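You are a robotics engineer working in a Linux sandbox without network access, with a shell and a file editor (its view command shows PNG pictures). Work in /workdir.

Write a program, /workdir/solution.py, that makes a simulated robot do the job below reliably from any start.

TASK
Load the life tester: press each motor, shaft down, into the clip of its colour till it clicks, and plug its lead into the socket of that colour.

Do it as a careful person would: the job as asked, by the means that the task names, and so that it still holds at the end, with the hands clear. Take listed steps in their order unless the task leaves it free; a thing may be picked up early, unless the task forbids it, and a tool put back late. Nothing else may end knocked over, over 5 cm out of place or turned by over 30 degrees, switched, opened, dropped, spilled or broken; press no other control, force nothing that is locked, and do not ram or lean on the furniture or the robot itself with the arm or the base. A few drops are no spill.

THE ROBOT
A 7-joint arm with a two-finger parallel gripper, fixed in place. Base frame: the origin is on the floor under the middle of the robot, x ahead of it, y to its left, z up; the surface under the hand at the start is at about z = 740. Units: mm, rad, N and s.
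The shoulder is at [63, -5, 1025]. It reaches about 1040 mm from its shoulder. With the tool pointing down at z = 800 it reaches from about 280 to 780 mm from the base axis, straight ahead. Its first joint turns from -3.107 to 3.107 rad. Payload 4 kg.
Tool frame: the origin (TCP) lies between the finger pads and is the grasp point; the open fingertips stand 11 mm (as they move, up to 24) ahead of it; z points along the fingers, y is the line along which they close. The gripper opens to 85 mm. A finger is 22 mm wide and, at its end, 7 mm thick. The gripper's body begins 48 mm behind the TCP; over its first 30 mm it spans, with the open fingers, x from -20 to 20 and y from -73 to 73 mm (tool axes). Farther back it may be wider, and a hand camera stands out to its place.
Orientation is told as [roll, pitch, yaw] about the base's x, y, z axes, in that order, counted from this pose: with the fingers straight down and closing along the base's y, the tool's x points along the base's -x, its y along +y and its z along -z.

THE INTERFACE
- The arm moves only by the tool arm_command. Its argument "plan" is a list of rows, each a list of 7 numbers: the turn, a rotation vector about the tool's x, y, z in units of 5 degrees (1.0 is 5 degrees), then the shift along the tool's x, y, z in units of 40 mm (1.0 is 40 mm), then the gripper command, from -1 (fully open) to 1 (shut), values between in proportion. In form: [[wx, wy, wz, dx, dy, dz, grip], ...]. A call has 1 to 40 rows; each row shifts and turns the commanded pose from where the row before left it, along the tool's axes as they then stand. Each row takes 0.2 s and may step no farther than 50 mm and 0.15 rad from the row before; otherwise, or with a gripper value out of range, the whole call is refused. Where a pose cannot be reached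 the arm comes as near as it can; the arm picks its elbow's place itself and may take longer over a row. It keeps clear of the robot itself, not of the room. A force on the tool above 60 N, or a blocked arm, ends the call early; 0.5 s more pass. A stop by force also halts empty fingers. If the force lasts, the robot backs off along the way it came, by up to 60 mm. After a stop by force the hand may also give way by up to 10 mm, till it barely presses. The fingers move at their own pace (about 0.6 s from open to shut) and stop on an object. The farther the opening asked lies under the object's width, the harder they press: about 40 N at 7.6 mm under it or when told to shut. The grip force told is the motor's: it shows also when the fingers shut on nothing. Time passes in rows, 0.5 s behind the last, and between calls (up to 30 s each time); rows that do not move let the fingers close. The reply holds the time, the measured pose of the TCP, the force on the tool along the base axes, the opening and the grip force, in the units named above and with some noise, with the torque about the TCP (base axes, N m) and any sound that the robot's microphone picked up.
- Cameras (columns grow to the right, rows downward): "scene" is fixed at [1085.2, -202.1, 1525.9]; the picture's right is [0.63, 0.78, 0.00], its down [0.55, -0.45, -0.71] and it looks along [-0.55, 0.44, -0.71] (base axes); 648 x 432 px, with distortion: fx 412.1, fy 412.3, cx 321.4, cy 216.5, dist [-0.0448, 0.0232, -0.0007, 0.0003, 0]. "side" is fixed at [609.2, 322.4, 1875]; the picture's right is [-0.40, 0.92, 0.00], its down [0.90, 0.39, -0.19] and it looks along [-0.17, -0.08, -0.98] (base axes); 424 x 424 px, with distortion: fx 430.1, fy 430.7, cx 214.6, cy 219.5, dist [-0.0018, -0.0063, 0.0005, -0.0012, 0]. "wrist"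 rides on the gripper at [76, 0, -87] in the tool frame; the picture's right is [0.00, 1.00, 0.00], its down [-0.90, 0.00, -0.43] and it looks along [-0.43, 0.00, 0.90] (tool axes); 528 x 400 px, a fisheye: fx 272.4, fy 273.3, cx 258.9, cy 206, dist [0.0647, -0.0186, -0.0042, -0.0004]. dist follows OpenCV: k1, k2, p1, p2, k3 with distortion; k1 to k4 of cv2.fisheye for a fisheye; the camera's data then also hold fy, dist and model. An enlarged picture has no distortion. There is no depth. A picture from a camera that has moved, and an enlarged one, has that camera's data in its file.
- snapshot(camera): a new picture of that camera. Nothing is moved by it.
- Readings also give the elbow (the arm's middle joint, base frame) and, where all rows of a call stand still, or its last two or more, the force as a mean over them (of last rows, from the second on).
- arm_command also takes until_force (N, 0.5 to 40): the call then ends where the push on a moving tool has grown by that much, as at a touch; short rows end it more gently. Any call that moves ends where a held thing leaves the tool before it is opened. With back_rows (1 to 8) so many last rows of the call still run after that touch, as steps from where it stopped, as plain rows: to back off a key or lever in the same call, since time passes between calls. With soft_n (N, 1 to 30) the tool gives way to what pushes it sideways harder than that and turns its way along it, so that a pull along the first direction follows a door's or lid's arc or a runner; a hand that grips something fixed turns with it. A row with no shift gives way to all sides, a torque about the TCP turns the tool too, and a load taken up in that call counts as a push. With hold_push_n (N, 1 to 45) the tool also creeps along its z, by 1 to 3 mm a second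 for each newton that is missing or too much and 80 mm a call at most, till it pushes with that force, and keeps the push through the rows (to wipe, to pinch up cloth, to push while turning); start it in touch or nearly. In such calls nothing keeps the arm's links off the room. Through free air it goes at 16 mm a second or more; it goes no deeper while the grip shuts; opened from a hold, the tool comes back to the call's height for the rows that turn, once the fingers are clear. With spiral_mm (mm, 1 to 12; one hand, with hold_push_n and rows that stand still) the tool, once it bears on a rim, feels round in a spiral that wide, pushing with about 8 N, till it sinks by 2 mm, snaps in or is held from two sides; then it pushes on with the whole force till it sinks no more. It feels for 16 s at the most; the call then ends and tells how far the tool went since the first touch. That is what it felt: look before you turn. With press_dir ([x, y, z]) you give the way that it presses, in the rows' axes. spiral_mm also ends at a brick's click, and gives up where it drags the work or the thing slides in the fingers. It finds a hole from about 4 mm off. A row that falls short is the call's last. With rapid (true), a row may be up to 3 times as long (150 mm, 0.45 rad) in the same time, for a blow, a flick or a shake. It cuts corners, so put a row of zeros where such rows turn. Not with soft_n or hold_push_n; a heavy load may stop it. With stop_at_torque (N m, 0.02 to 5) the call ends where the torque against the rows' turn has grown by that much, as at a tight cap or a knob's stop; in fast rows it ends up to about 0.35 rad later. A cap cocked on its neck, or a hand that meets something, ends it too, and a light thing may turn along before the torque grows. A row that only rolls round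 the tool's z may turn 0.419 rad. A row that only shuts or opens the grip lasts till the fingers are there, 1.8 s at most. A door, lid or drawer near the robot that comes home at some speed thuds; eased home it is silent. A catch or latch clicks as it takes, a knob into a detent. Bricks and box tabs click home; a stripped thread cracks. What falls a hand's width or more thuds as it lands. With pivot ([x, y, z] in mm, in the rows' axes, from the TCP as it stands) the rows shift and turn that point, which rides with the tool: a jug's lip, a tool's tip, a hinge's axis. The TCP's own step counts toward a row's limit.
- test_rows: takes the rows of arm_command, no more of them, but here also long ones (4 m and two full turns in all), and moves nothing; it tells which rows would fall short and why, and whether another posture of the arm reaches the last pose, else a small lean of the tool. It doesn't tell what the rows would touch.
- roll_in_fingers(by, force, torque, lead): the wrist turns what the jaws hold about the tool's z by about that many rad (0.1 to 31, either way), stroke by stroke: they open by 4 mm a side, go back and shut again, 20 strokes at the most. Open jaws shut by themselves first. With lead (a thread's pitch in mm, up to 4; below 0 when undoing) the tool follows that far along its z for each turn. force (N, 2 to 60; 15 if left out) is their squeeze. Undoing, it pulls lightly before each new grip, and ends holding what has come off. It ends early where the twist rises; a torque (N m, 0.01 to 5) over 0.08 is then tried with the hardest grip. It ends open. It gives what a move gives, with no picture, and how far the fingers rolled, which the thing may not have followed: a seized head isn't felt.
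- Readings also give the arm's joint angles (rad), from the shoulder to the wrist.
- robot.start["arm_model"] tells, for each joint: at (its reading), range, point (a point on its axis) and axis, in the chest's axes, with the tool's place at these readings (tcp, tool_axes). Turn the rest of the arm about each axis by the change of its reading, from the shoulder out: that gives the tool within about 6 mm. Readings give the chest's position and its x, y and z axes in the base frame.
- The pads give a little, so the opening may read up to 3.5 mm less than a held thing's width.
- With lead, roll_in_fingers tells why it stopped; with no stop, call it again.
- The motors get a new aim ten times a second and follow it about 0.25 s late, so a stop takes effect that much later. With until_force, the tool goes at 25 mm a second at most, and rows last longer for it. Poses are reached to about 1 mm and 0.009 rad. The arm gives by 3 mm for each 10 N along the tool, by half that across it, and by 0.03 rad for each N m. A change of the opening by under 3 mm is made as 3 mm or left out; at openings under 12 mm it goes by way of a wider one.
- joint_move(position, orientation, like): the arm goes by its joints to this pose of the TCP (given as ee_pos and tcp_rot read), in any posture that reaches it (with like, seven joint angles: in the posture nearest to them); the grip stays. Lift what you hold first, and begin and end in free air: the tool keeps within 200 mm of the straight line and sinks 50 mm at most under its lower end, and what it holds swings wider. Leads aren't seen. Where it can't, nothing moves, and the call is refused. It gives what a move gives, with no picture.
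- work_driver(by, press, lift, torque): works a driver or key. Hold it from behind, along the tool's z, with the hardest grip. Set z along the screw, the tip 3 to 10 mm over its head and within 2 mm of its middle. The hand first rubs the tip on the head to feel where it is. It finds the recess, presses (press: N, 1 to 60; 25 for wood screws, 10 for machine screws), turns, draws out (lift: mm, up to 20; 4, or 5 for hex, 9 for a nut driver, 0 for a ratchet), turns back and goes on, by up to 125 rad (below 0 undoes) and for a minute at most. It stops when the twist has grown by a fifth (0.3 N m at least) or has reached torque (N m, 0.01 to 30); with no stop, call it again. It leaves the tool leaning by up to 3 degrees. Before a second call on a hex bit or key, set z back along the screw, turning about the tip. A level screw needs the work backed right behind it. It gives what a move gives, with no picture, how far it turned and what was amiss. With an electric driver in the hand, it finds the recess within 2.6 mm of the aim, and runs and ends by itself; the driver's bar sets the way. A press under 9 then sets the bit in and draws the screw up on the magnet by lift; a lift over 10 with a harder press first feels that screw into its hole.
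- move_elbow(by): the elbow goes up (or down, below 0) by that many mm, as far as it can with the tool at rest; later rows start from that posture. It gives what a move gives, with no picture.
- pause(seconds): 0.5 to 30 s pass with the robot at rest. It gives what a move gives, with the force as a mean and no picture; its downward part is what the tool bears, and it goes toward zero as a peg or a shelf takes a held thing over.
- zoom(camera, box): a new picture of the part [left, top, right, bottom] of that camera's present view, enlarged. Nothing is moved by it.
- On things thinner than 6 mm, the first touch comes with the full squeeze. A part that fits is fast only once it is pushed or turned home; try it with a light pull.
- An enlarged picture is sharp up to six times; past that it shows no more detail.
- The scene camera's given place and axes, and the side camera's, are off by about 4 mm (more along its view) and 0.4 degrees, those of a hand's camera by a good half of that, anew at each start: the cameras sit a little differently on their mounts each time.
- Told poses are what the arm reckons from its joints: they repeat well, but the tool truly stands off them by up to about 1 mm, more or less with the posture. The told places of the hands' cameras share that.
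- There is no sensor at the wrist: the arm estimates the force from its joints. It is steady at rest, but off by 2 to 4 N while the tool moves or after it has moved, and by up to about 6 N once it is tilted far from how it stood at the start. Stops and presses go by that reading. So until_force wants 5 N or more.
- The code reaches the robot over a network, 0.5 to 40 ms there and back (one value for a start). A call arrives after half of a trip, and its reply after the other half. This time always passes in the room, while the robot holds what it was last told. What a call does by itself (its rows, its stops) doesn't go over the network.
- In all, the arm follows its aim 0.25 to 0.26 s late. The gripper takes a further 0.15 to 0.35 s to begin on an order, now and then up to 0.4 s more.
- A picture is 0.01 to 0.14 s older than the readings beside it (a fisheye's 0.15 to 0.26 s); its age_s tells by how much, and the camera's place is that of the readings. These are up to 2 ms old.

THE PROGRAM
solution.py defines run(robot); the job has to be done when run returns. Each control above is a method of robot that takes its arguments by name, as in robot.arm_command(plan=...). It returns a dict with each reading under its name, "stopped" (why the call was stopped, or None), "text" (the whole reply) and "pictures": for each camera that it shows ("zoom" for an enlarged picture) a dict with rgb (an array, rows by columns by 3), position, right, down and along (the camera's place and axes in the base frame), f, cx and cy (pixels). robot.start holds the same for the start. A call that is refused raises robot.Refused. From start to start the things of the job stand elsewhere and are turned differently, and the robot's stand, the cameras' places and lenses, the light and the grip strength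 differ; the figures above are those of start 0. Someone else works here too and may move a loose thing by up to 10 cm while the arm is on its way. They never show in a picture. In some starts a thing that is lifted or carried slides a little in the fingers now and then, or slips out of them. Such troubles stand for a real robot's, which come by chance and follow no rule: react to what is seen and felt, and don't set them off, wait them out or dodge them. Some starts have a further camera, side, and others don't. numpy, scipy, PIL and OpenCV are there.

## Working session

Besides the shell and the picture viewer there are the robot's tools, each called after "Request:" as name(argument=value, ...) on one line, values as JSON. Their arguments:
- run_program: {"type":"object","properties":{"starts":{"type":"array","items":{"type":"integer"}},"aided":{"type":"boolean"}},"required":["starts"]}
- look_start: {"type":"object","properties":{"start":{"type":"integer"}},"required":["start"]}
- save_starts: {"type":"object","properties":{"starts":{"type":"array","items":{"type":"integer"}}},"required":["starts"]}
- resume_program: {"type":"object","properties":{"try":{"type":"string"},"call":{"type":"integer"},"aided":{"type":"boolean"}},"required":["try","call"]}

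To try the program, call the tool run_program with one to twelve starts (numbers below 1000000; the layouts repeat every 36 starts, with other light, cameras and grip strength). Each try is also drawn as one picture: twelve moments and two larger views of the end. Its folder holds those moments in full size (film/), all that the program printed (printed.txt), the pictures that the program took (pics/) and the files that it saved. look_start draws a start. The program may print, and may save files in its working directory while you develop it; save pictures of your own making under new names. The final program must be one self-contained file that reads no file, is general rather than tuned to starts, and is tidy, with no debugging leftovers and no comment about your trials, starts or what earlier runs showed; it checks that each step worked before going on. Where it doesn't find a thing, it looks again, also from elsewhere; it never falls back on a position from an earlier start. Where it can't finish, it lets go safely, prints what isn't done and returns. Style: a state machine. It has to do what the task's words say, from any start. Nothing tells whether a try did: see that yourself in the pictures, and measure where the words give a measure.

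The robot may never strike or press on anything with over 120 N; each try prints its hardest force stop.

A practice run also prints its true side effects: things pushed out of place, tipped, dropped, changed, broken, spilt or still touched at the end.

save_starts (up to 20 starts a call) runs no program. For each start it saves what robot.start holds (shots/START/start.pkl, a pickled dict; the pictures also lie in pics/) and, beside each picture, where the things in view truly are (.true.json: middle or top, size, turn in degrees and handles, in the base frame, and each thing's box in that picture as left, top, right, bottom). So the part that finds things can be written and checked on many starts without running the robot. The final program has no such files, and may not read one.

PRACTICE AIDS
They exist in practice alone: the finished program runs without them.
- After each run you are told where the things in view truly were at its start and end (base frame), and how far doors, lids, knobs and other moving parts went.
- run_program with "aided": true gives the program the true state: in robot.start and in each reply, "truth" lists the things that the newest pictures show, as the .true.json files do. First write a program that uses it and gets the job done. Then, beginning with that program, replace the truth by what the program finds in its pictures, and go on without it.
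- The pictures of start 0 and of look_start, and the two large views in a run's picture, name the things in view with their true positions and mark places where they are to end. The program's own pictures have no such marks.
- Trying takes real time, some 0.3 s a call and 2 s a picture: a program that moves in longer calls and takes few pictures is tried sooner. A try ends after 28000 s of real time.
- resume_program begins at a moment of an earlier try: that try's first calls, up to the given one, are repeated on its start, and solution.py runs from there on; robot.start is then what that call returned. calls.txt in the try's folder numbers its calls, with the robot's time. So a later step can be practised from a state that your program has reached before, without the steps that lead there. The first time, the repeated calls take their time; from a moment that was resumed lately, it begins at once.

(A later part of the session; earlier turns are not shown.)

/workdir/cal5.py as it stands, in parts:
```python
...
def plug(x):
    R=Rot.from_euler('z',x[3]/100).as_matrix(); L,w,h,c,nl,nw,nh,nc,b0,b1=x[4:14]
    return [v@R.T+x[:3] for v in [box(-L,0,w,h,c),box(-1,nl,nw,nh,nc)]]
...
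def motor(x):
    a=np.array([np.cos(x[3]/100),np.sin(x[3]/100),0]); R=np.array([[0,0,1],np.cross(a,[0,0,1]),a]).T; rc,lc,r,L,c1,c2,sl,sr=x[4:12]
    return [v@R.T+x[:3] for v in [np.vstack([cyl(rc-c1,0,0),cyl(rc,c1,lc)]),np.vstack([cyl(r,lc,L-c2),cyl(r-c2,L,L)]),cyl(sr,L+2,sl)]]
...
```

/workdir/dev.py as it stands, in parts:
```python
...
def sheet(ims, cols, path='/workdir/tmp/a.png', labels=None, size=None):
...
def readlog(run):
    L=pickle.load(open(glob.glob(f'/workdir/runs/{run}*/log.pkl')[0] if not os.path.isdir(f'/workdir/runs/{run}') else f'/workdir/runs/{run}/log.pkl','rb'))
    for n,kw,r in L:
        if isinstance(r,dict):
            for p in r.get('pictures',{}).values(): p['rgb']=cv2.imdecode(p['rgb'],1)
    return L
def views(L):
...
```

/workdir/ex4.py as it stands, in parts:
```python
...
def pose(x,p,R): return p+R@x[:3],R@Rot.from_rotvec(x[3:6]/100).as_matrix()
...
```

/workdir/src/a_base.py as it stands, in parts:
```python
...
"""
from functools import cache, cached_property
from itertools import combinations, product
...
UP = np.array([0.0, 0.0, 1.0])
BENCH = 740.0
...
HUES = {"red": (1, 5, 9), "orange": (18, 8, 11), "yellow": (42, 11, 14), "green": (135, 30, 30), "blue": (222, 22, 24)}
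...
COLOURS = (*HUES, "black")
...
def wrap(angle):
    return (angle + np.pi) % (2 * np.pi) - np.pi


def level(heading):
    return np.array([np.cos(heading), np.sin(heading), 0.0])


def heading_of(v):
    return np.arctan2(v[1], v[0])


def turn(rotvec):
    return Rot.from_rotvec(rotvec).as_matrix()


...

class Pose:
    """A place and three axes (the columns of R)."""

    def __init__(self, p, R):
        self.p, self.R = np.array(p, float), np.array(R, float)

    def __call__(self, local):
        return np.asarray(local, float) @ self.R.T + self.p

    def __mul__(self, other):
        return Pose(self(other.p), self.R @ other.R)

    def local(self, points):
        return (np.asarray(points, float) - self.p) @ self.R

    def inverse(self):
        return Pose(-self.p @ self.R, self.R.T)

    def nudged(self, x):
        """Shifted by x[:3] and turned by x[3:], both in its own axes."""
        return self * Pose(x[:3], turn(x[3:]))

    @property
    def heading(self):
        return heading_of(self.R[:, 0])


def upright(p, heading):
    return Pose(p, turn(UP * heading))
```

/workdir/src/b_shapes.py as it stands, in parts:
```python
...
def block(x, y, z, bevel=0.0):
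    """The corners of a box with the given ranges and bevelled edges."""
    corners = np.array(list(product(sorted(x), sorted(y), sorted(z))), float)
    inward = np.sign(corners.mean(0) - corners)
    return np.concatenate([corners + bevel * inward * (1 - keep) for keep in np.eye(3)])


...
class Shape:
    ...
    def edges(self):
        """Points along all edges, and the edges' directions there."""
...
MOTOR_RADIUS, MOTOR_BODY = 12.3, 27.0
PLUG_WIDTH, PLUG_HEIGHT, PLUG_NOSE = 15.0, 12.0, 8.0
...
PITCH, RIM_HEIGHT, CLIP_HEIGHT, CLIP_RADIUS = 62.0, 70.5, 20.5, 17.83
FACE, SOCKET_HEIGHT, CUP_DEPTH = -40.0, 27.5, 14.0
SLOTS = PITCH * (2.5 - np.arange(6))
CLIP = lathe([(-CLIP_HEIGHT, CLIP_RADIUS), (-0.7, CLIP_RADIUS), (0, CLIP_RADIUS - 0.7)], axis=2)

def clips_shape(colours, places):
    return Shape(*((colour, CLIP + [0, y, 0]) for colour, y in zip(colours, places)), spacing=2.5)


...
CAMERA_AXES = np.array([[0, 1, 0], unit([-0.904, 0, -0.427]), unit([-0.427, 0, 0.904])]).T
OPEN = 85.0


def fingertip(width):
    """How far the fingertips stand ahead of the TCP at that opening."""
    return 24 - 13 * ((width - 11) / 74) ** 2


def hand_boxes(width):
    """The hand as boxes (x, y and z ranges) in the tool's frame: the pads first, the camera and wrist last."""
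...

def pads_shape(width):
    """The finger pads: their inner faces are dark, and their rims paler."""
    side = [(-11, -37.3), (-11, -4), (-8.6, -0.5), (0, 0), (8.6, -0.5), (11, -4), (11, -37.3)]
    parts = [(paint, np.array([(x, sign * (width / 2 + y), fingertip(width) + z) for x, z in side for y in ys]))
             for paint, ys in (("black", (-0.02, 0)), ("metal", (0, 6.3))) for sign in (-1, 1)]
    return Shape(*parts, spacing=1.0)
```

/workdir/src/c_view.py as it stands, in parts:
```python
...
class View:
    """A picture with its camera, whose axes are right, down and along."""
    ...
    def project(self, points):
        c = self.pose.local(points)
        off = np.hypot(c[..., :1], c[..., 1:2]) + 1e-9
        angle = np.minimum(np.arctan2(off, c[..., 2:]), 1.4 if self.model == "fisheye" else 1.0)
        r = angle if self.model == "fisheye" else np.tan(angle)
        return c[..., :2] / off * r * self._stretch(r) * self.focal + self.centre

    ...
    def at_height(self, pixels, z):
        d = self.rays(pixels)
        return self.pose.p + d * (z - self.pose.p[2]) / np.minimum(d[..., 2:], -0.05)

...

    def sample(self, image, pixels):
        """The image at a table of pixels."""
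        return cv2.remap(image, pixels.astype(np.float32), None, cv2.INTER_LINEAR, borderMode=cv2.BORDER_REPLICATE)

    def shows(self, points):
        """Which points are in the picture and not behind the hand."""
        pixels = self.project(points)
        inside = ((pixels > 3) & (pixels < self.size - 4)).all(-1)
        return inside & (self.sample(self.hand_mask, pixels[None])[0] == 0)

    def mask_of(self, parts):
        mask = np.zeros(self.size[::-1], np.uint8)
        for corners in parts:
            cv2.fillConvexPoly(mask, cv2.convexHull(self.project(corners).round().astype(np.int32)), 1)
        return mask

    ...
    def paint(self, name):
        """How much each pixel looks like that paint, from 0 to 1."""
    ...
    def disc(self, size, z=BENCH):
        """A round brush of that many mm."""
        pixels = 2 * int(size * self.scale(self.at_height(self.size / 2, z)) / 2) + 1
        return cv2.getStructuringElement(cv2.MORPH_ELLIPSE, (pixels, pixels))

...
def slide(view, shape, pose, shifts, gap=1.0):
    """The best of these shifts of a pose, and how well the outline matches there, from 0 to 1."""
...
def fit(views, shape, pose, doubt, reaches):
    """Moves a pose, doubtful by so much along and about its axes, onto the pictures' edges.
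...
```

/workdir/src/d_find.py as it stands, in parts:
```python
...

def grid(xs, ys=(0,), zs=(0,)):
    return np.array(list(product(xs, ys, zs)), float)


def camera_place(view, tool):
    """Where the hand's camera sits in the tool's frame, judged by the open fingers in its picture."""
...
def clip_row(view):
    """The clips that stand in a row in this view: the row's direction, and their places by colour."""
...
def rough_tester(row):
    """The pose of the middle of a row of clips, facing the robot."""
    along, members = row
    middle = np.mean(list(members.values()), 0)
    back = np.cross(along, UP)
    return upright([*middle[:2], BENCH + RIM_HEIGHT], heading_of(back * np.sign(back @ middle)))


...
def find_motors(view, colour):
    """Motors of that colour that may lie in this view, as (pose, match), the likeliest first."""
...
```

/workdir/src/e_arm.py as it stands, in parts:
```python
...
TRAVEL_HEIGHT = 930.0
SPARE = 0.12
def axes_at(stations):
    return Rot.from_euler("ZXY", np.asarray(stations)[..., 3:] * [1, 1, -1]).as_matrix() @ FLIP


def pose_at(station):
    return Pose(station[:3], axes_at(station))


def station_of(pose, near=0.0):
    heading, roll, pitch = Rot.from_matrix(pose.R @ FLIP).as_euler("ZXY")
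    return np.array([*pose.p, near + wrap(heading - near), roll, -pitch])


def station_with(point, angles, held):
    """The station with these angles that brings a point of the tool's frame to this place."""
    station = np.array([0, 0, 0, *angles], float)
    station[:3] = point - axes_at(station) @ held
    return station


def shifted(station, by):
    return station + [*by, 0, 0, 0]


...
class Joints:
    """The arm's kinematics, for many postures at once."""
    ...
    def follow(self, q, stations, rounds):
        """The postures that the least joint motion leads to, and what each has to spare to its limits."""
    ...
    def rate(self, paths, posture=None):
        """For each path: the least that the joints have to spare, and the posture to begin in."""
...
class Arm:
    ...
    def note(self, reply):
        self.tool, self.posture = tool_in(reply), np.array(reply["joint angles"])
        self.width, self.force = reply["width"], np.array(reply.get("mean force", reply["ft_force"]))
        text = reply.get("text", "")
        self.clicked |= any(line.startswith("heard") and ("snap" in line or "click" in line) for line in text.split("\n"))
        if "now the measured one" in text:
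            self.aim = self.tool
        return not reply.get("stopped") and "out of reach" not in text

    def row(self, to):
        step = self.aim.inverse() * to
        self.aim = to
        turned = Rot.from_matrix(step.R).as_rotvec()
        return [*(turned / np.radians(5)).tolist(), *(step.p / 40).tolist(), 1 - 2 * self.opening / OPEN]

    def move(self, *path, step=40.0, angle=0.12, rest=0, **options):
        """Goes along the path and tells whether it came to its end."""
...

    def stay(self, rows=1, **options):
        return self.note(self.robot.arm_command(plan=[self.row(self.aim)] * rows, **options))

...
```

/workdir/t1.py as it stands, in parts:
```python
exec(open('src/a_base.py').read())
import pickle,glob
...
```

View /workdir/tmp/a.png

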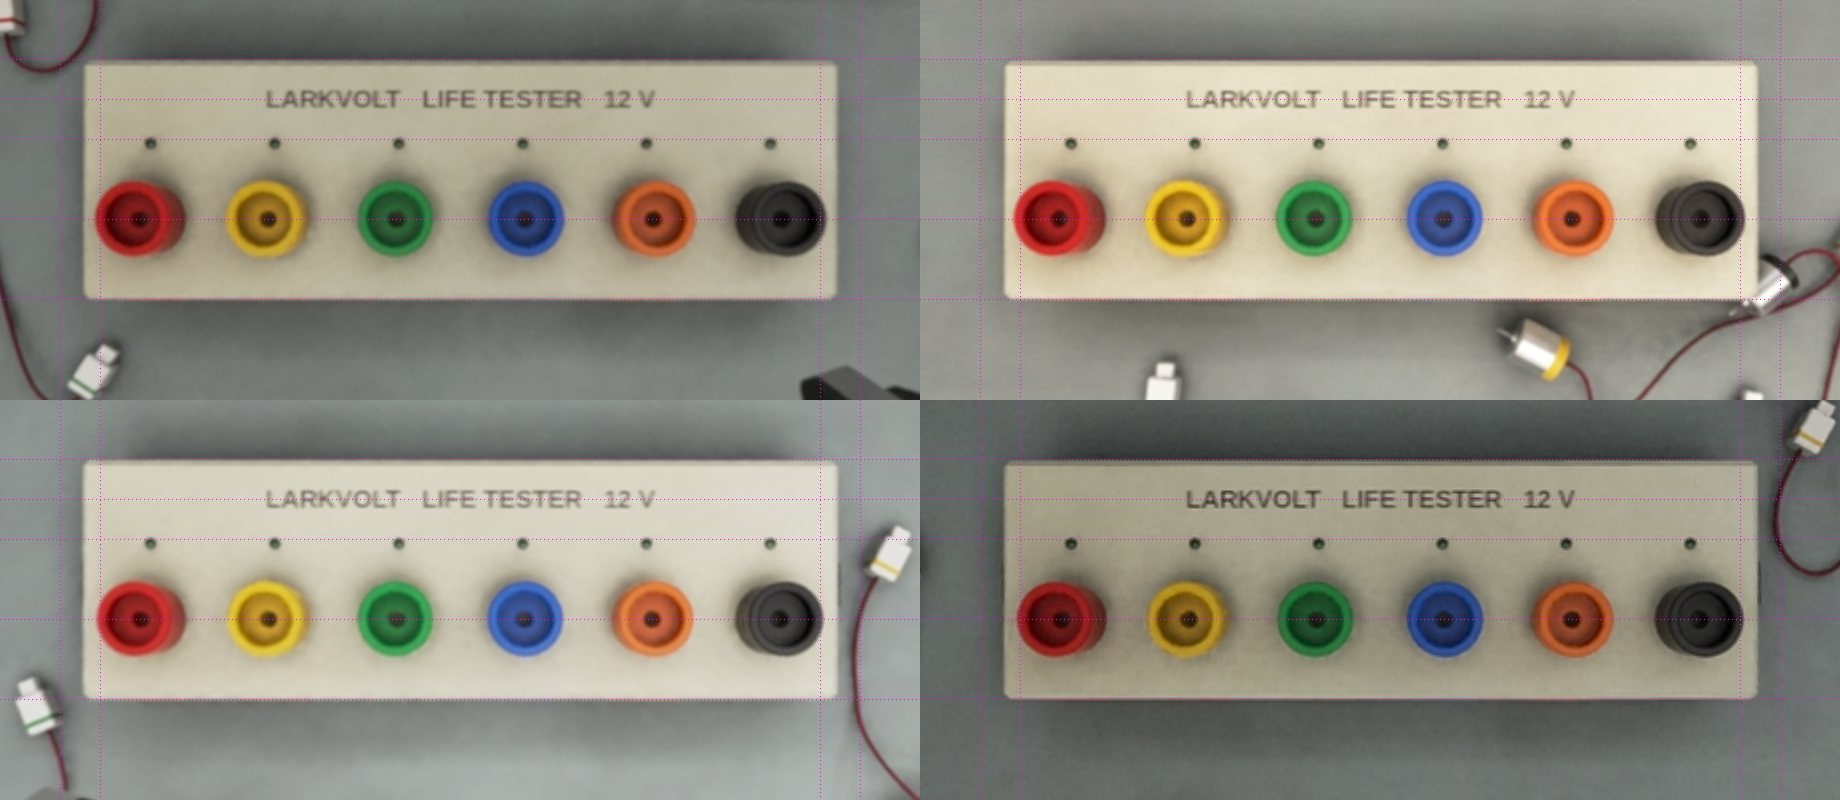

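```bash
cd /workdir && python - <<'E'
s=open('src/b_shapes.py').read()
s=s.replace('''def clips_shape(''','''CASE = ((FACE, 80.0), (-188.5, 188.5), (-RIM_HEIGHT, -CLIP_HEIGHT))


def clips_shape(''').replace('''axis=2)


CASE''','''axis=2)
CASE''')
s=s.replace('''OPEN = 85.0
''','''OPEN = 85.0
PAD_TIP = [(-11, -4), (-8.6, -0.5), (0, 0), (8.6, -0.5), (11, -4)]
''')
s=s.replace('''    side = [(-11, -37.3), (-11, -4), (-8.6, -0.5), (0, 0), (8.6, -0.5), (11, -4), (11, -37.3)]
''','''    side = [(-11, -37.3), *PAD_TIP, (11, -37.3)]
''').replace("def pads_shape","@cache\ndef pads_shape")
s+='''

@cache
def hand_points(width):
    """Points all over the hand, in the tool's frame."""
    clouds = [pads_shape(width).edges[0][::3]]
    for k, box in enumerate(hand_boxes(width)[2:]):
        cloud = grid(*(np.linspace(low, high, 2 + int((high - low) / (5 if k < 4 else 11))) for low, high in box))
        clouds.append(cloud[(np.isclose(cloud, box[:, 0]) | np.isclose(cloud, box[:, 1])).any(1)])
    return np.concatenate(clouds)
'''
open('src/b_shapes.py','w').write(s)
g='''def grid(xs, ys=(0,), zs=(0,)):
    return np.array(list(product(xs, ys, zs)), float)


'''
s=open('src/d_find.py').read(); s=s.replace(g,''); open('src/d_find.py','w').write(s)
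s=open('src/a_base.py').read(); s=s.replace('class Pose:',g+'class Pose:').replace("from functools","from collections import Counter, namedtuple\nfrom functools"); open('src/a_base.py','w').write(s)
s=open('src/c_view.py').read()
s=s.replace('''        return inside & (self.sample(self.hand_mask, pixels[None])[0] == 0)''','''        return inside & (self.sample(self.hand_mask, pixels.reshape(len(pixels), -1, 2)).reshape(inside.shape) == 0)''')
open('src/c_view.py','w').write(s)
s=open('src/e_arm.py').read()
s=s.replace('''        if "now the measured one" in text:
            self.aim = self.tool
        return not reply.get("stopped") and "out of reach" not in text
''','''        cut_short = bool(reply.get("stopped")) or "out of reach" in text
        if cut_short or "now the measured one" in text:
            self.aim = self.tool
        return not cut_short
''')
s=s.replace('''    def stay(self''','''    def adjust(self, station, **options):
        """A short move that also makes up for how far the tool now stands off its aim."""
        return self.move(station_of(pose_at(station) * self.tool.inverse() * self.aim), rest=1, **options)

    def press(self, way, force, **options):
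        """Pushes along a way, and eases off again."""
        self.stay(3, hold_push_n=force, press_dir=(way @ self.aim.R).tolist(), **options)
        for _ in range(3):
            if np.linalg.norm(self.aim.p - self.tool.p) > 2:
                self.move(station_of(self.tool), rest=1)

    def stay(self''')
open('src/e_arm.py','w').write(s)
E
cat > src/f_plan.py <<'E'

# ---------------------------------------------------------------- the bench

class Tester:
    """The tester's pose, and where along it the clip and the socket of each colour are."""

    def __init__(self, pose, clips, sockets):
        self.pose, self.clips, self.sockets = pose, clips, sockets

    def clip(self, colour):
        return self.pose.nudged([0, self.clips[colour], 0, 0, 0, 0])

    def socket(self, colour):
        return self.pose.nudged([FACE, self.sockets[colour], SOCKET_HEIGHT - RIM_HEIGHT, 0, 0, 0])

    def distance(self, points):
        """How far from its case these points lie, seen from above; below 0 over it."""
        (x, y, _), local = CASE, self.pose.local(points)
        return np.maximum(np.abs(local[..., 0] - np.mean(x)) - np.ptp(x) / 2, np.abs(local[..., 1]) - y[1])

    @property
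    def parts(self):
        return [self.pose(block(*CASE))] + [self.clip(colour)(CLIP) for colour in COLOURS]


class Relief:
    """How high things stand over the bench round the tester, as the pictures last showed it."""

    CELL, SIZE, CORNER = 2.0, (380, 640), (-400, -640, -RIM_HEIGHT)
    FOOT, PLUG, RACK, MOTOR, BIN = 6, 13, 21, 26, 85

    def __init__(self, tester):
        self.tester, self.frame = tester, tester.pose.nudged([*self.CORNER, 0, 0, 0])
        self.cells = self.frame(self.CELL * grid(*map(range, self.SIZE))).reshape(*self.SIZE, 3)
        self.heights, self.leads = np.zeros(self.SIZE), np.zeros(self.SIZE, np.float32)
        self.layers = []

    def pixels(self, points):
        return self.frame.local(points)[..., 1::-1] / self.CELL

    def read(self, image, points):
        return View.sample(image, self.pixels(points))

    def footprint(self, corners):
        mask = np.zeros(self.SIZE, np.uint8)
        return cv2.fillConvexPoly(mask, cv2.convexHull((16 * self.pixels(corners)).astype(np.int32)), 1, shift=4) > 0

    def note(self, view):
        def wide(mask, size):
            return cv2.morphologyEx(np.uint8(mask), cv2.MORPH_OPEN, view.disc(size))

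        corners = self.pixels(view.at_height(grid((0, view.size[0]), (0, view.size[1]))[:, :2], BENCH))
        low, high = (np.clip(end, 0, self.SIZE[::-1]).astype(int) for end in (corners.min(0), corners.max(0)))
        if (high <= low).any():
            return
        window = np.s_[low[1]:high[1], low[0]:high[0]]
        cells = self.cells[window]
        hidden = cv2.dilate(view.mask_of(self.tester.parts) | view.hand_mask, view.disc(5))
        white, bright = view.paint("white") > 0.5, np.max([view.paint(colour) for colour in HUES], 0) > 0.5
        kinds = {self.FOOT: wide(view.paint("black") > 0.6, 5), self.PLUG: wide(white, 6), self.RACK: wide(white, 20),
                 self.MOTOR: wide(bright, 4.5), self.BIN: wide(bright, 28)}
        heights = [height * view.sample(mask & (hidden == 0), view.project(cells + UP * min(height - 2, 20)))
                   for height, mask in kinds.items()]
        seen = view.shows(cells) & (view.sample(hidden, view.project(cells)) == 0)
        self.heights[window][seen] = np.max(heights, 0)[seen]
        self.leads[window][seen] = view.sample(view.paint("lead"), view.project(cells + UP * 3))[seen] > 0.4

    def prepare(self, own, motors, seated):
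        """Works out the distances to all that stands about, but for the thing with the corners `own`."""
        heights = self.heights.copy()
        for corners in motors:
            heights[self.footprint(corners)] = self.MOTOR
        heights[self.footprint(own)] = 0
        for corners in self.tester.parts + seated:
            mask = self.footprint(corners)
            heights[mask] = np.maximum(heights[mask], round(corners[:, 2].max() - BENCH))
        self.layers = []
        for height in np.unique(heights)[1:]:
            outside, inside = (cv2.distanceTransform(np.uint8(mask), cv2.DIST_L2, 3)
                               for mask in (heights < height, heights >= height))
            self.layers.append((height, (outside - inside - np.sign(outside - inside) / 2) * self.CELL))

    def clearance(self, stations, opening):
        """How much room the hand has at each station; room below it counts double."""
        stations = np.array(stations)
        points = hand_points(opening) @ axes_at(stations).transpose(0, 2, 1) + stations[:, None, :3]
        pixels, z = self.pixels(points), points[..., 2] - BENCH
        gaps = [np.maximum(View.sample(distances, pixels), 2 * (z - height)).min(1) for height, distances in self.layers]
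        return np.min(gaps + [2 * z.min(1) + 2], 0)

    def room(self, points):
        """The distance from each of a table of points to the nearest thing."""
        return self.read(self.layers[0][1], points)

    def leads_under(self, stations, opening, width):
        """About how many mm of lead lie under the fingertips as they close at each station."""
        sweep = grid(np.arange(-11, 11.1, 2), np.r_[-opening / 2 - 6:-width / 2:2, opening / 2 + 6:width / 2:-2], [fingertip(width) - 2])
        stations = np.array(stations)
        return 1.3 * self.read(self.leads, sweep @ axes_at(stations).transpose(0, 2, 1) + stations[:, None, :3]).sum(1)


# ---------------------------------------------------------------- planning

# A grip names where the pads' ends reach to along a thing, how far they go past its axis, and the tool's angles to it.
Grip = namedtuple("Grip", "width opening along bite skew roll tilt")
Plan = namedtuple("Plan", "cost grip path posture")
ROOM = 2.0
CARRY_HEIGHT = 990.0


def grasp_at(thing, grip):
    """The station for this grip on a lying thing, or None where the bench is in the way."""
    station = np.array([0, 0, 0, thing.heading + grip.skew, grip.roll, grip.tilt])
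    R, (ahead, _, down) = axes_at(station), axes_at(station * [1, 1, 1, 1, 1, 0]).T
    ahead = ahead * np.sign(np.cos(grip.skew))
    tip = np.array([(x, 0, fingertip(grip.width) + z) for x, z in PAD_TIP]) @ R.T
    station[:3] = thing([grip.along, 0, 0]) - ahead * (tip @ ahead).max() + down * (grip.bite - (tip @ down).max())
    lowest = min((hand_points(width) @ R[2]).min() for width in (grip.width, grip.opening)) + station[2]
    back = max(BENCH + 2.8 - lowest, 0) / -down[2]
    return shifted(station, -back * down) if grip.bite - back > 2 else None


def approach(grasp):
    return [at_height(grasp, TRAVEL_HEIGHT + 40 * abs(np.sin(grasp[5]))), grasp]


def windings(start, heading):
    """The ways to turn from one heading to another, by at most about two thirds of a turn."""
    short = wrap(heading - start)
    return [start + by for by in (short, short - np.sign(short) * 2 * np.pi) if abs(by) < 4.4]


def shaft_down(held, heading):
    """The tool's angles that stand a held motor on its shaft."""
    return heading, 0, np.arctan2(-held.R[0, 0], held.R[2, 0])


def nose_level(held, heading):
    """The tool's angles that hold a plug level, with the camera behind it."""
    return heading, 0, np.arctan2(-held.R[2, 0], -held.R[0, 0])


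class Planner:
    """Chooses grips and paths that keep clear of things and within the arm's reach."""

    def __init__(self, joints, tester, relief):
        self.joints, self.tester, self.relief = joints, tester, relief

    def grasps(self, thing, grips, failed):
        """Of these grips, those that have room: each with its cost and station, the cheapest first."""
        options = [(cost, grip, grasp_at(thing, grip)) for cost, grip in grips]
        options = [option for option in options if option[2] is not None]
        rated = []
        for opening in {grip.opening for _, grip, _ in options}:
            costs, some, stations = zip(*(option for option in options if option[1].opening == opening))
            rooms = self.relief.clearance(stations, opening)
            leads = self.relief.leads_under(stations, opening, some[0].width)
            rated += [(cost + 0.3 * max(7 - room, 0) + 0.03 * lead + 2 * failed[grip[2:]], grip, station)
                      for cost, grip, station, room, lead in zip(costs, some, stations, rooms, leads) if room > ROOM]
        return sorted(rated, key=lambda option: option[0])

    def best(self, options):
        """The cheapest of these (cost, grip, path) that the arm can follow."""
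        options = sorted(options, key=lambda option: option[0])[:120]
        for k in range(0, len(options), 40):
            spare, postures = self.joints.rate([path for _, _, path in options[k:k + 40]])
            plans = [Plan(cost + 6 * max(0.35 - left, 0), grip, path, posture)
                     for (cost, grip, path), left, posture in zip(options[k:], spare, postures) if left > SPARE]
            if plans:
                return min(plans, key=lambda plan: plan.cost)
        return None

    def carry_height(self, start, end):
        """A height at which a hanging plug clears what lies between two places."""
        return CARRY_HEIGHT + 70 * (self.tester.distance(np.linspace(start, end, 20)).min() < 45)

    def seat_motor(self, colour, motor, failed):
        """Takes a motor by its cap, lays its plug down before the tester and draws it up to the clip."""
        clip, options = self.tester.clip(colour), []
        grips = [(2 * abs(tilt - 0.72) + 0.03 * (38 - opening), Grip(2 * MOTOR_RADIUS, opening, 10, 8.8, 0, 0, tilt))
                 for tilt in (0.55, 0.72, 0.88) for opening in (38, 32)]
        grasps = self.grasps(motor, grips, failed)
        for cost, grip, grasp in [o for k, o in enumerate(grasps) if o[1].tilt not in [p[1].tilt for p in grasps[:k]]]:
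            held = pose_at(grasp).inverse() * motor
            for lean in (-1.3, -1.05, -0.8, -0.55, 0.55, 0.8, 1.05, 1.3):
                for heading in windings(grasp[3], clip.heading + np.pi + lean):
                    def over(point, z):
                        return station_with([*point[:2], z], shaft_down(held, heading), held.p)

                    landing = clip([-150, -0.2 * self.tester.clips[colour], 0]) + 25 * level(heading)
                    high, home = self.carry_height(motor.p, landing), over(clip.p, clip.p[2] + MOTOR_BODY - CUP_DEPTH)
                    path = [*approach(grasp), shifted(grasp, UP * (high - motor.p[2])), over(landing, high),
                            over(landing, clip.p[2] + 70), over(clip.p, clip.p[2] + 50), home]
                    options.append((cost + 1.5 * abs(abs(lean) - 1.05) + 0.2 * abs(heading - grasp[3]), grip, path))
        if not options:
            return None
        rooms = self.relief.clearance([path[-1] for _, _, path in options], 34)
        return self.best([option for option, room in zip(options, rooms) if room > ROOM + 1])

    def free_places(self, near):
        """Level poses on the bench that leave room for a motor and its lead, with their costs."""
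        places = self.tester.pose(grid(np.arange(-190, 70, 30), np.arange(-440, 441, 40), [MOTOR_RADIUS - RIM_HEIGHT]))
        poses = [upright(p, heading_of(p) + side) for p in places for side in (-2.0, -1.5, 1.5, 2.0)
                 if 400 < np.linalg.norm(p[:2]) < 640]
        around, behind = (np.array([pose(strip) for pose in poses])
                          for strip in (grid((-30, 0, 30), (-20, 0, 20)), grid(np.arange(-170, -40, 20), (-10, 10))))
        rooms = np.minimum(self.relief.room(around).min(1), self.tester.distance(around).min(1) - 25)
        leads = self.relief.read(cv2.blur(self.relief.leads, (13, 13)), around).sum(1)
        costs = (0.1 * np.maximum(35 - rooms, 0) + 0.06 * np.maximum(15 - self.relief.room(behind).min(1), 0) + 3 * leads
                 + 0.002 * np.linalg.norm(around[:, 4] - near, axis=1))
        return [(costs[k], poses[k]) for k in np.argsort(costs)[:8]]

    def shift_motor(self, motor, failed):
        """Takes a motor in any way and lays it down in the open, with its lead drawn out behind it."""
        grips = [(2.5 * abs(skew) + 3 * abs(roll) + abs(tilt) + 0.05 * abs(along - 25) + 0.03 * (38 - opening),
                  Grip(2 * MOTOR_RADIUS, opening + 14 * abs(skew), along, 6, skew + side, roll, tilt))
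                 for skew, side, roll, tilt, along, opening
                 in product((0, -0.5, 0.5), (0, np.pi), (0, -0.25, 0.25), (0, -0.4, 0.4, -0.75, 0.75), (19, 25, 33), (38, 32))]
        grasps = self.grasps(motor, grips, failed)
        if not grasps:
            return None
        angles = sorted({grip[4:] for _, grip, _ in grasps})
        grasps = [next(option for option in grasps if option[1][4:] == key) for key in angles]
        spare, _ = self.joints.rate([[grasp] for _, _, grasp in grasps])
        options, places = [], self.free_places(motor.p)
        for cost, grip, grasp in sorted((o for o, left in zip(grasps, spare) if left > SPARE), key=lambda o: o[0])[:6]:
            held = pose_at(grasp).local(motor.p)
            for price, place in places:
                for heading in windings(grasp[3], place.heading + grip.skew):
                    def over(point, z):
                        return station_with([*point[:2], z], (heading, *grasp[4:]), held)

                    landing = place([-130, 0, 0])
                    high = self.carry_height(motor.p, landing)
                    lifted = shifted(grasp, UP * (high - motor.p[2]) + 0.15 * (landing - motor.p))
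                    path = [*approach(grasp), shifted(grasp, UP * 70), lifted, over(landing, high), over(landing, BENCH + 150),
                            over(place.p, BENCH + 45), over(place.p, max(place.p[2], motor.p[2]))]
                    options.append((cost + price + 0.2 * abs(heading - grasp[3]), grip, path))
        return self.best(options)

    def insert_plug(self, colour, plug, failed):
        """Takes a plug from above and turns it toward its socket."""
        socket, options = self.tester.socket(colour), []
        grips = [(2 * abs(tilt) + 0.05 * (27 - opening), Grip(PLUG_WIDTH, opening, -4, 3.2, np.pi, 0, tilt))
                 for tilt in (0, -0.2, -0.4) for opening in (27, 21)]
        for cost, grip, grasp in self.grasps(plug, grips, failed):
            held = pose_at(grasp).inverse() * plug
            for heading in windings(grasp[3], socket.heading + np.pi):
                ends = [station_with(socket([x, 0, z]), nose_level(held, heading), held.p)
                        for x, z in ((-55, 8), (-18, 0), (0, 0))]
                options.append((cost + 0.3 * abs(heading - grasp[3]), grip, [*approach(grasp), shifted(grasp, UP * 30), *ends]))
        return self.best(options)

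    def shift_plug(self, colour, plug, failed):
        """Takes a plug in any way and lays it down flat before its socket."""
        on_side = abs(plug.R[2, 2]) < 0.7
        width, place, options = PLUG_HEIGHT if on_side else PLUG_WIDTH, self.tester.socket(colour)([-95, 0, 0]), []
        grips = [(abs(tilt) + 0.05 * abs(along) + 0.05 * (12 - gap), Grip(width, width + gap, along, 4, side, 0, tilt))
                 for side, tilt, along, gap in product((0, np.pi), (0, -0.4, 0.4), (0, -8, 10), (12, 6))]
        for cost, grip, grasp in self.grasps(plug, grips, failed)[:12]:
            held = pose_at(grasp).local(plug([-10, 0, 0]))
            for heading in windings(grasp[3], self.tester.pose.heading + np.pi + grip.skew):
                for roll in (-1.0, 1.0) if on_side else (0,):
                    end = station_with([*place[:2], BENCH + 7], (heading, roll, grip.tilt), held)
                    end[2] += max(BENCH + 3 - pose_at(end)(hand_points(grip.opening))[:, 2].min(), 0)
                    high = max(grasp[2] + 25, BENCH + 60)
                    path = [*approach(grasp), at_height(grasp, high), at_height(end * [1, 1, 1, 1, 0, 1], high), end]
                    blocked = max(ROOM - self.relief.clearance([end], grip.opening)[0], 0)
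                    options.append((cost + 0.3 * abs(heading - grasp[3]) + 0.3 * blocked, grip, path))
        return self.best(options)
E
python - <<'E'
s=open('/workdir/src/c_view.py').read()
s=s.replace('''    def sample(self, image, pixels):''','''    @staticmethod
    def sample(image, pixels):''')
open('/workdir/src/c_view.py','w').write(s)
E
cat > t10.py <<'E'
exec(open('dev.py').read())
def setup(L):
    V=views(L); v=V[0]; row=clip_row(v); T=rough_tester(row)
    order=sorted(row[1],key=lambda c:-T.local(row[1][c])[1]); sh=clips_shape(order,SLOTS)
    T,_=slide(v,sh,T,grid(np.arange(-8,8.1),np.arange(-8,8.1))); T,_=fit([v],sh,T,(3,3,3,0,0,0.02),(3,2,1,.7))
    te=Tester(T,dict(zip(order,SLOTS)),dict(zip(order,SLOTS))); R=Relief(te)
    return V,te,R,Planner(Joints(L[0][2]),te,R)
def body(p,g=0): return p(block((-g,27+g),(-12.3-g,12.3+g),(-12,12)))
ims=[]
for run in sys.argv[1:]:
    L=readlog(run); V,te,R,P=setup(L); M={}
    t=time.time()
    for v in V:
        R.note(v)
    for v in V[6:]:
        for c in COLOURS:
            for p,m in find_motors(v,c)[:1]:
                if m>M.get(c,(0,.33))[1] and te.distance(p.p)>0: M[c]=(p,m)
    print(run,round(time.time()-t,1))
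    im=cv2.applyColorMap(np.uint8(np.clip(R.heights*8,0,255)),cv2.COLORMAP_VIRIDIS)[...,::-1].copy(); im[R.leads>0]=(255,0,0)
    for c,(p,m) in M.items():
        t=time.time(); R.prepare(body(p,1.5),[body(q) for d,(q,_) in M.items() if d!=c],[])
        pl=P.seat_motor(c,p,Counter()); kind='direct'
        if pl is None: pl=P.shift_motor(p,Counter()); kind='shift'
        print(' ',c,round(m,2),'r',int(np.hypot(*p.p[:2])),'rel',round(wrap(p.heading-heading_of(p.p)),1),kind,pl and (round(float(pl.cost),2),np.array(pl.grip[1:]),'lean',round(float(wrap(pl.path[-1][3]-te.pose.heading-np.pi)),2),'turn',round(float(pl.path[-1][3]-pl.path[0][3]),1),'lead',int(R.leads_under([pl.path[1]],pl.grip.opening,24.6)[0])),round(time.time()-t,1))
        a,b=R.pixels(p([[0,0,0],[38,0,0]])).astype(int); cv2.line(im,tuple(a),tuple(b),(255,255,255),2)
        if pl and kind=='shift': cv2.circle(im,tuple(R.pixels(pl.path[-1][:3]).astype(int)),5,(255,0,255),1)
    ims.append(im[::-1,::-1])
sheet(ims,3,labels=sys.argv[1:])
E
python t10.py 014_start15 014_start2 015_start0 015_start1 015_start3 015_start5 015_start6 015_start9 015_start10
```

```text
014_start15 2.1
  red 0.62 r 890 rel -1.7 shift (3.86, array([45.  , 33.  ,  6.  ,  0.5 ,  0.25,  0.75]), 'lean', 2.24, 'turn', -0.3, 'lead', 0) 0.4
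  yellow 0.62 r 726 rel 3.1 shift (0.86, array([38.  , 25.  ,  6.  ,  3.14,  0.  ,  0.  ]), 'lean', 1.58, 'turn', -1.3, 'lead', 0) 0.3
  green 0.66 r 842 rel 1.2 shift (1.81, array([38.  , 25.  ,  6.  ,  0.  , -0.25,  0.4 ]), 'lean', -1.02, 'turn', 0.3, 'lead', 0) 0.3
  blue 0.67 r 515 rel -2.7 shift (0.27, array([38, 25,  6,  0,  0,  0]), 'lean', 0.67, 'turn', 0.5, 'lead', 0) 0.3
  orange 0.67 r 727 rel 0.5 direct (0.89, array([38.  , 10.  ,  8.8 ,  0.  ,  0.  ,  0.55]), 'lean', -1.05, 'turn', 0.7, 'lead', 13) 0.1
014_start2 2.2
  red 0.71 r 624 rel -0.2 shift (1.0, array([38, 25,  6,  0,  0,  0]), 'lean', -1.36, 'turn', 1.5, 'lead', 12) 0.3
  yellow 0.68 r 629 rel 1.3 direct (1.08, array([32.  , 10.  ,  8.8 ,  0.  ,  0.  ,  0.72]), 'lean', -1.05, 'turn', 1.0, 'lead', 0) 0.1
  blue 0.92 r 554 rel -2.0 direct (0.38, array([38.  , 10.  ,  8.8 ,  0.  ,  0.  ,  0.55]), 'lean', 1.05, 'turn', 0.2, 'lead', 0) 0.1
  green 0.67 r 499 rel -2.4 direct (1.4, array([38.  , 10.  ,  8.8 ,  0.  ,  0.  ,  0.55]), 'lean', 1.05, 'turn', 0.4, 'lead', 0) 0.1
  orange 0.68 r 784 rel -1.8 shift (2.13, array([38.  , 25.  ,  6.  ,  0.  ,  0.25,  0.  ]), 'lean', 1.29, 'turn', -0.6, 'lead', 17) 0.3
015_start0 3.6
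  red 0.72 r 832 rel -2.7 shift (1.61, array([38. , 25. ,  6. ,  0. ,  0. , -0.4]), 'lean', 1.34, 'turn', 0.7, 'lead', 21) 0.3
  black 0.61 r 710 rel 1.4 shift (0.46, array([38, 25,  6,  0,  0,  0]), 'lean', -2.25, 'turn', 0.3, 'lead', 0) 0.3
  orange 0.72 r 552 rel 1.7 direct (0.85, array([38.  , 10.  ,  8.8 ,  0.  ,  0.  ,  0.88]), 'lean', -1.05, 'turn', 0.1, 'lead', 17) 0.1
  yellow 0.73 r 702 rel -2.7 shift (0.46, array([38, 25,  6,  0,  0,  0]), 'lean', 1.01, 'turn', 1.2, 'lead', 0) 0.3
  green 0.73 r 521 rel 2.1 direct (0.61, array([38.  , 10.  ,  8.8 ,  0.  ,  0.  ,  0.72]), 'lean', -1.05, 'turn', 0.1, 'lead', 16) 0.1
  blue 0.75 r 782 rel 2.3 shift (1.69, array([38. , 25. ,  6. ,  0. ,  0. , -0.4]), 'lean', -2.25, 'turn', -0.5, 'lead', 21) 0.3
015_start1 3.3
  red 0.93 r 474 rel -1.0 direct (1.78, array([38.  , 10.  ,  8.8 ,  0.  ,  0.  ,  0.72]), 'lean', -1.05, 'turn', 2.8, 'lead', 0) 0.1
  orange 0.66 r 583 rel -0.6 direct (2.04, array([38.  , 10.  ,  8.8 ,  0.  ,  0.  ,  0.55]), 'lean', 1.05, 'turn', -2.2, 'lead', 27) 0.1
  black 0.61 r 534 rel 0.8 shift (3.67, array([39.  , 19.  ,  6.  ,  2.64,  0.  , -0.4 ]), 'lean', 1.01, 'turn', 1.3, 'lead', 12) 0.2
  yellow 0.69 r 776 rel 1.6 shift (1.69, array([38.  , 33.  ,  6.  ,  3.14,  0.25,  0.  ]), 'lean', 1.51, 'turn', 0.3, 'lead', 0) 0.2
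  green 0.72 r 521 rel 1.0 direct (1.22, array([38.  , 10.  ,  8.8 ,  0.  ,  0.  ,  0.72]), 'lean', -1.05, 'turn', 0.6, 'lead', 36) 0.1
  blue 0.7 r 566 rel -0.6 direct (1.72, array([38.  , 10.  ,  8.8 ,  0.  ,  0.  ,  0.72]), 'lean', 1.05, 'turn', -0.8, 'lead', 0) 0.1
015_start3 3.4
  red 0.7 r 830 rel 2.1 shift (1.28, array([38.  , 25.  ,  6.  ,  3.14,  0.  ,  0.75]), 'lean', 2.57, 'turn', 0.1, 'lead', 0) 0.2
  orange 0.63 r 553 rel -3.1 shift (1.0, array([38.  , 33.  ,  6.  ,  3.14,  0.  ,  0.  ]), 'lean', -1.87, 'turn', 1.1, 'lead', 7) 0.2
  green 0.69 r 465 rel -0.3 shift (1.28, array([38, 25,  6,  0,  0,  0]), 'lean', 2.12, 'turn', -1.1, 'lead', 27) 0.3
  black 0.65 r 772 rel 1.2 direct (1.04, array([32.  , 10.  ,  8.8 ,  0.  ,  0.  ,  0.88]), 'lean', 1.05, 'turn', -2.6, 'lead', 0) 0.1
  yellow 0.74 r 570 rel 1.6 direct (1.9, array([32.  , 10.  ,  8.8 ,  0.  ,  0.  ,  0.55]), 'lean', -1.05, 'turn', 1.2, 'lead', 5) 0.1
  blue 0.7 r 635 rel 1.0 direct (3.3, array([38.  , 10.  ,  8.8 ,  0.  ,  0.  ,  0.55]), 'lean', 1.05, 'turn', -2.3, 'lead', 26) 0.1
015_start5 3.9
  red 0.68 r 433 rel -2.3 direct (0.39, array([38.  , 10.  ,  8.8 ,  0.  ,  0.  ,  0.72]), 'lean', 1.05, 'turn', 0.2, 'lead', 0) 0.1
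  orange 0.72 r 602 rel 0.9 direct (0.97, array([38.  , 10.  ,  8.8 ,  0.  ,  0.  ,  0.88]), 'lean', -1.05, 'turn', 0.7, 'lead', 14) 0.1
  green 0.4 r 571 rel 2.6 shift (2.7, array([45. , 33. ,  6. , -0.5,  0. ,  0. ]), 'lean', -1.21, 'turn', -0.8, 'lead', 0) 0.3
  yellow 0.65 r 718 rel 3.0 shift (0.75, array([38.  , 25.  ,  6.  ,  3.14,  0.  ,  0.  ]), 'lean', 1.68, 'turn', -0.6, 'lead', 0) 0.3
  blue 0.71 r 680 rel 2.5 shift (1.05, array([38.  , 25.  ,  6.  ,  3.14,  0.  ,  0.  ]), 'lean', 1.68, 'turn', -0.1, 'lead', 16) 0.3
  black 0.61 r 604 rel 1.0 shift (1.13, array([38, 25,  6,  0,  0,  0]), 'lean', -1.55, 'turn', 1.2, 'lead', 19) 0.3
015_start6 3.0
  red 0.69 r 493 rel -2.8 direct (1.99, array([32.  , 10.  ,  8.8 ,  0.  ,  0.  ,  0.55]), 'lean', 1.05, 'turn', 0.6, 'lead', 2) 0.1
  green 0.65 r 436 rel 0.5 shift (0.5, array([32, 25,  6,  0,  0,  0]), 'lean', -1.85, 'turn', 0.9, 'lead', 0) 0.3
  orange 0.68 r 636 rel -1.8 shift (0.32, array([38, 25,  6,  0,  0,  0]), 'lean', 1.32, 'turn', 0.1, 'lead', 0) 0.4
  yellow 0.66 r 593 rel 0.9 direct (0.77, array([38.  , 10.  ,  8.8 ,  0.  ,  0.  ,  0.72]), 'lean', 1.05, 'turn', -2.2, 'lead', 10) 0.2
  blue 0.72 r 952 rel -0.1 shift (3.35, array([38.  , 25.  ,  6.  ,  0.  , -0.25,  0.75]), 'lean', -2.34, 'turn', 1.7, 'lead', 0) 0.3
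  black 0.6 r 764 rel 1.8 shift (1.41, array([38.  , 25.  ,  6.  ,  3.14,  0.  ,  0.75]), 'lean', 0.81, 'turn', -0.0, 'lead', 2) 0.3
015_start9 3.3
  red 0.73 r 850 rel 1.2 shift (1.88, array([38.  , 25.  ,  6.  ,  0.  , -0.25,  0.4 ]), 'lean', -1.21, 'turn', 0.3, 'lead', 0) 0.3
  orange 0.73 r 883 rel -0.3 direct (0.7, array([38.  , 10.  ,  8.8 ,  0.  ,  0.  ,  0.88]), 'lean', -1.05, 'turn', 1.9, 'lead', 0) 0.1
  blue 0.7 r 504 rel -0.0 shift (0.43, array([38, 25,  6,  0,  0,  0]), 'lean', 1.07, 'turn', -1.5, 'lead', 0) 0.3
  yellow 0.63 r 650 rel -0.5 shift None 0.3
  black 0.6 r 697 rel -2.2 shift (3.4, array([38.  , 25.  ,  6.  ,  0.  , -0.25, -0.4 ]), 'lean', 1.12, 'turn', 0.5, 'lead', 0) 0.3
  green 0.7 r 587 rel 1.4 direct (0.49, array([38.  , 10.  ,  8.8 ,  0.  ,  0.  ,  0.72]), 'lean', -1.05, 'turn', 0.1, 'lead', 16) 0.1
015_start10 3.0
  red 0.69 r 634 rel 1.0 direct (2.33, array([32.  , 10.  ,  8.8 ,  0.  ,  0.  ,  0.88]), 'lean', -1.05, 'turn', 1.2, 'lead', 4) 0.1
  orange 0.64 r 469 rel -2.0 direct (0.03, array([38.  , 10.  ,  8.8 ,  0.  ,  0.  ,  0.72]), 'lean', 1.05, 'turn', 0.0, 'lead', 0) 0.1
  yellow 0.62 r 701 rel 1.2 shift (0.65, array([32, 25,  6,  0,  0,  0]), 'lean', -2.2, 'turn', 0.5, 'lead', 3) 0.3
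  black 0.56 r 730 rel -2.0 shift (0.72, array([38. , 25. ,  6. ,  0. ,  0. , -0.4]), 'lean', 1.1, 'turn', 0.6, 'lead', 0) 0.2
  green 0.66 r 539 rel 0.0 direct (2.92, array([38.  , 10.  ,  8.8 ,  0.  ,  0.  ,  0.55]), 'lean', -1.05, 'turn', 2.0, 'lead', 15) 0.1
  blue 0.73 r 813 rel 2.1 shift (1.4, array([38. , 25. ,  6. ,  0. ,  0. , -0.4]), 'lean', -2.2, 'turn', -0.4, 'lead', 12) 0.3
```

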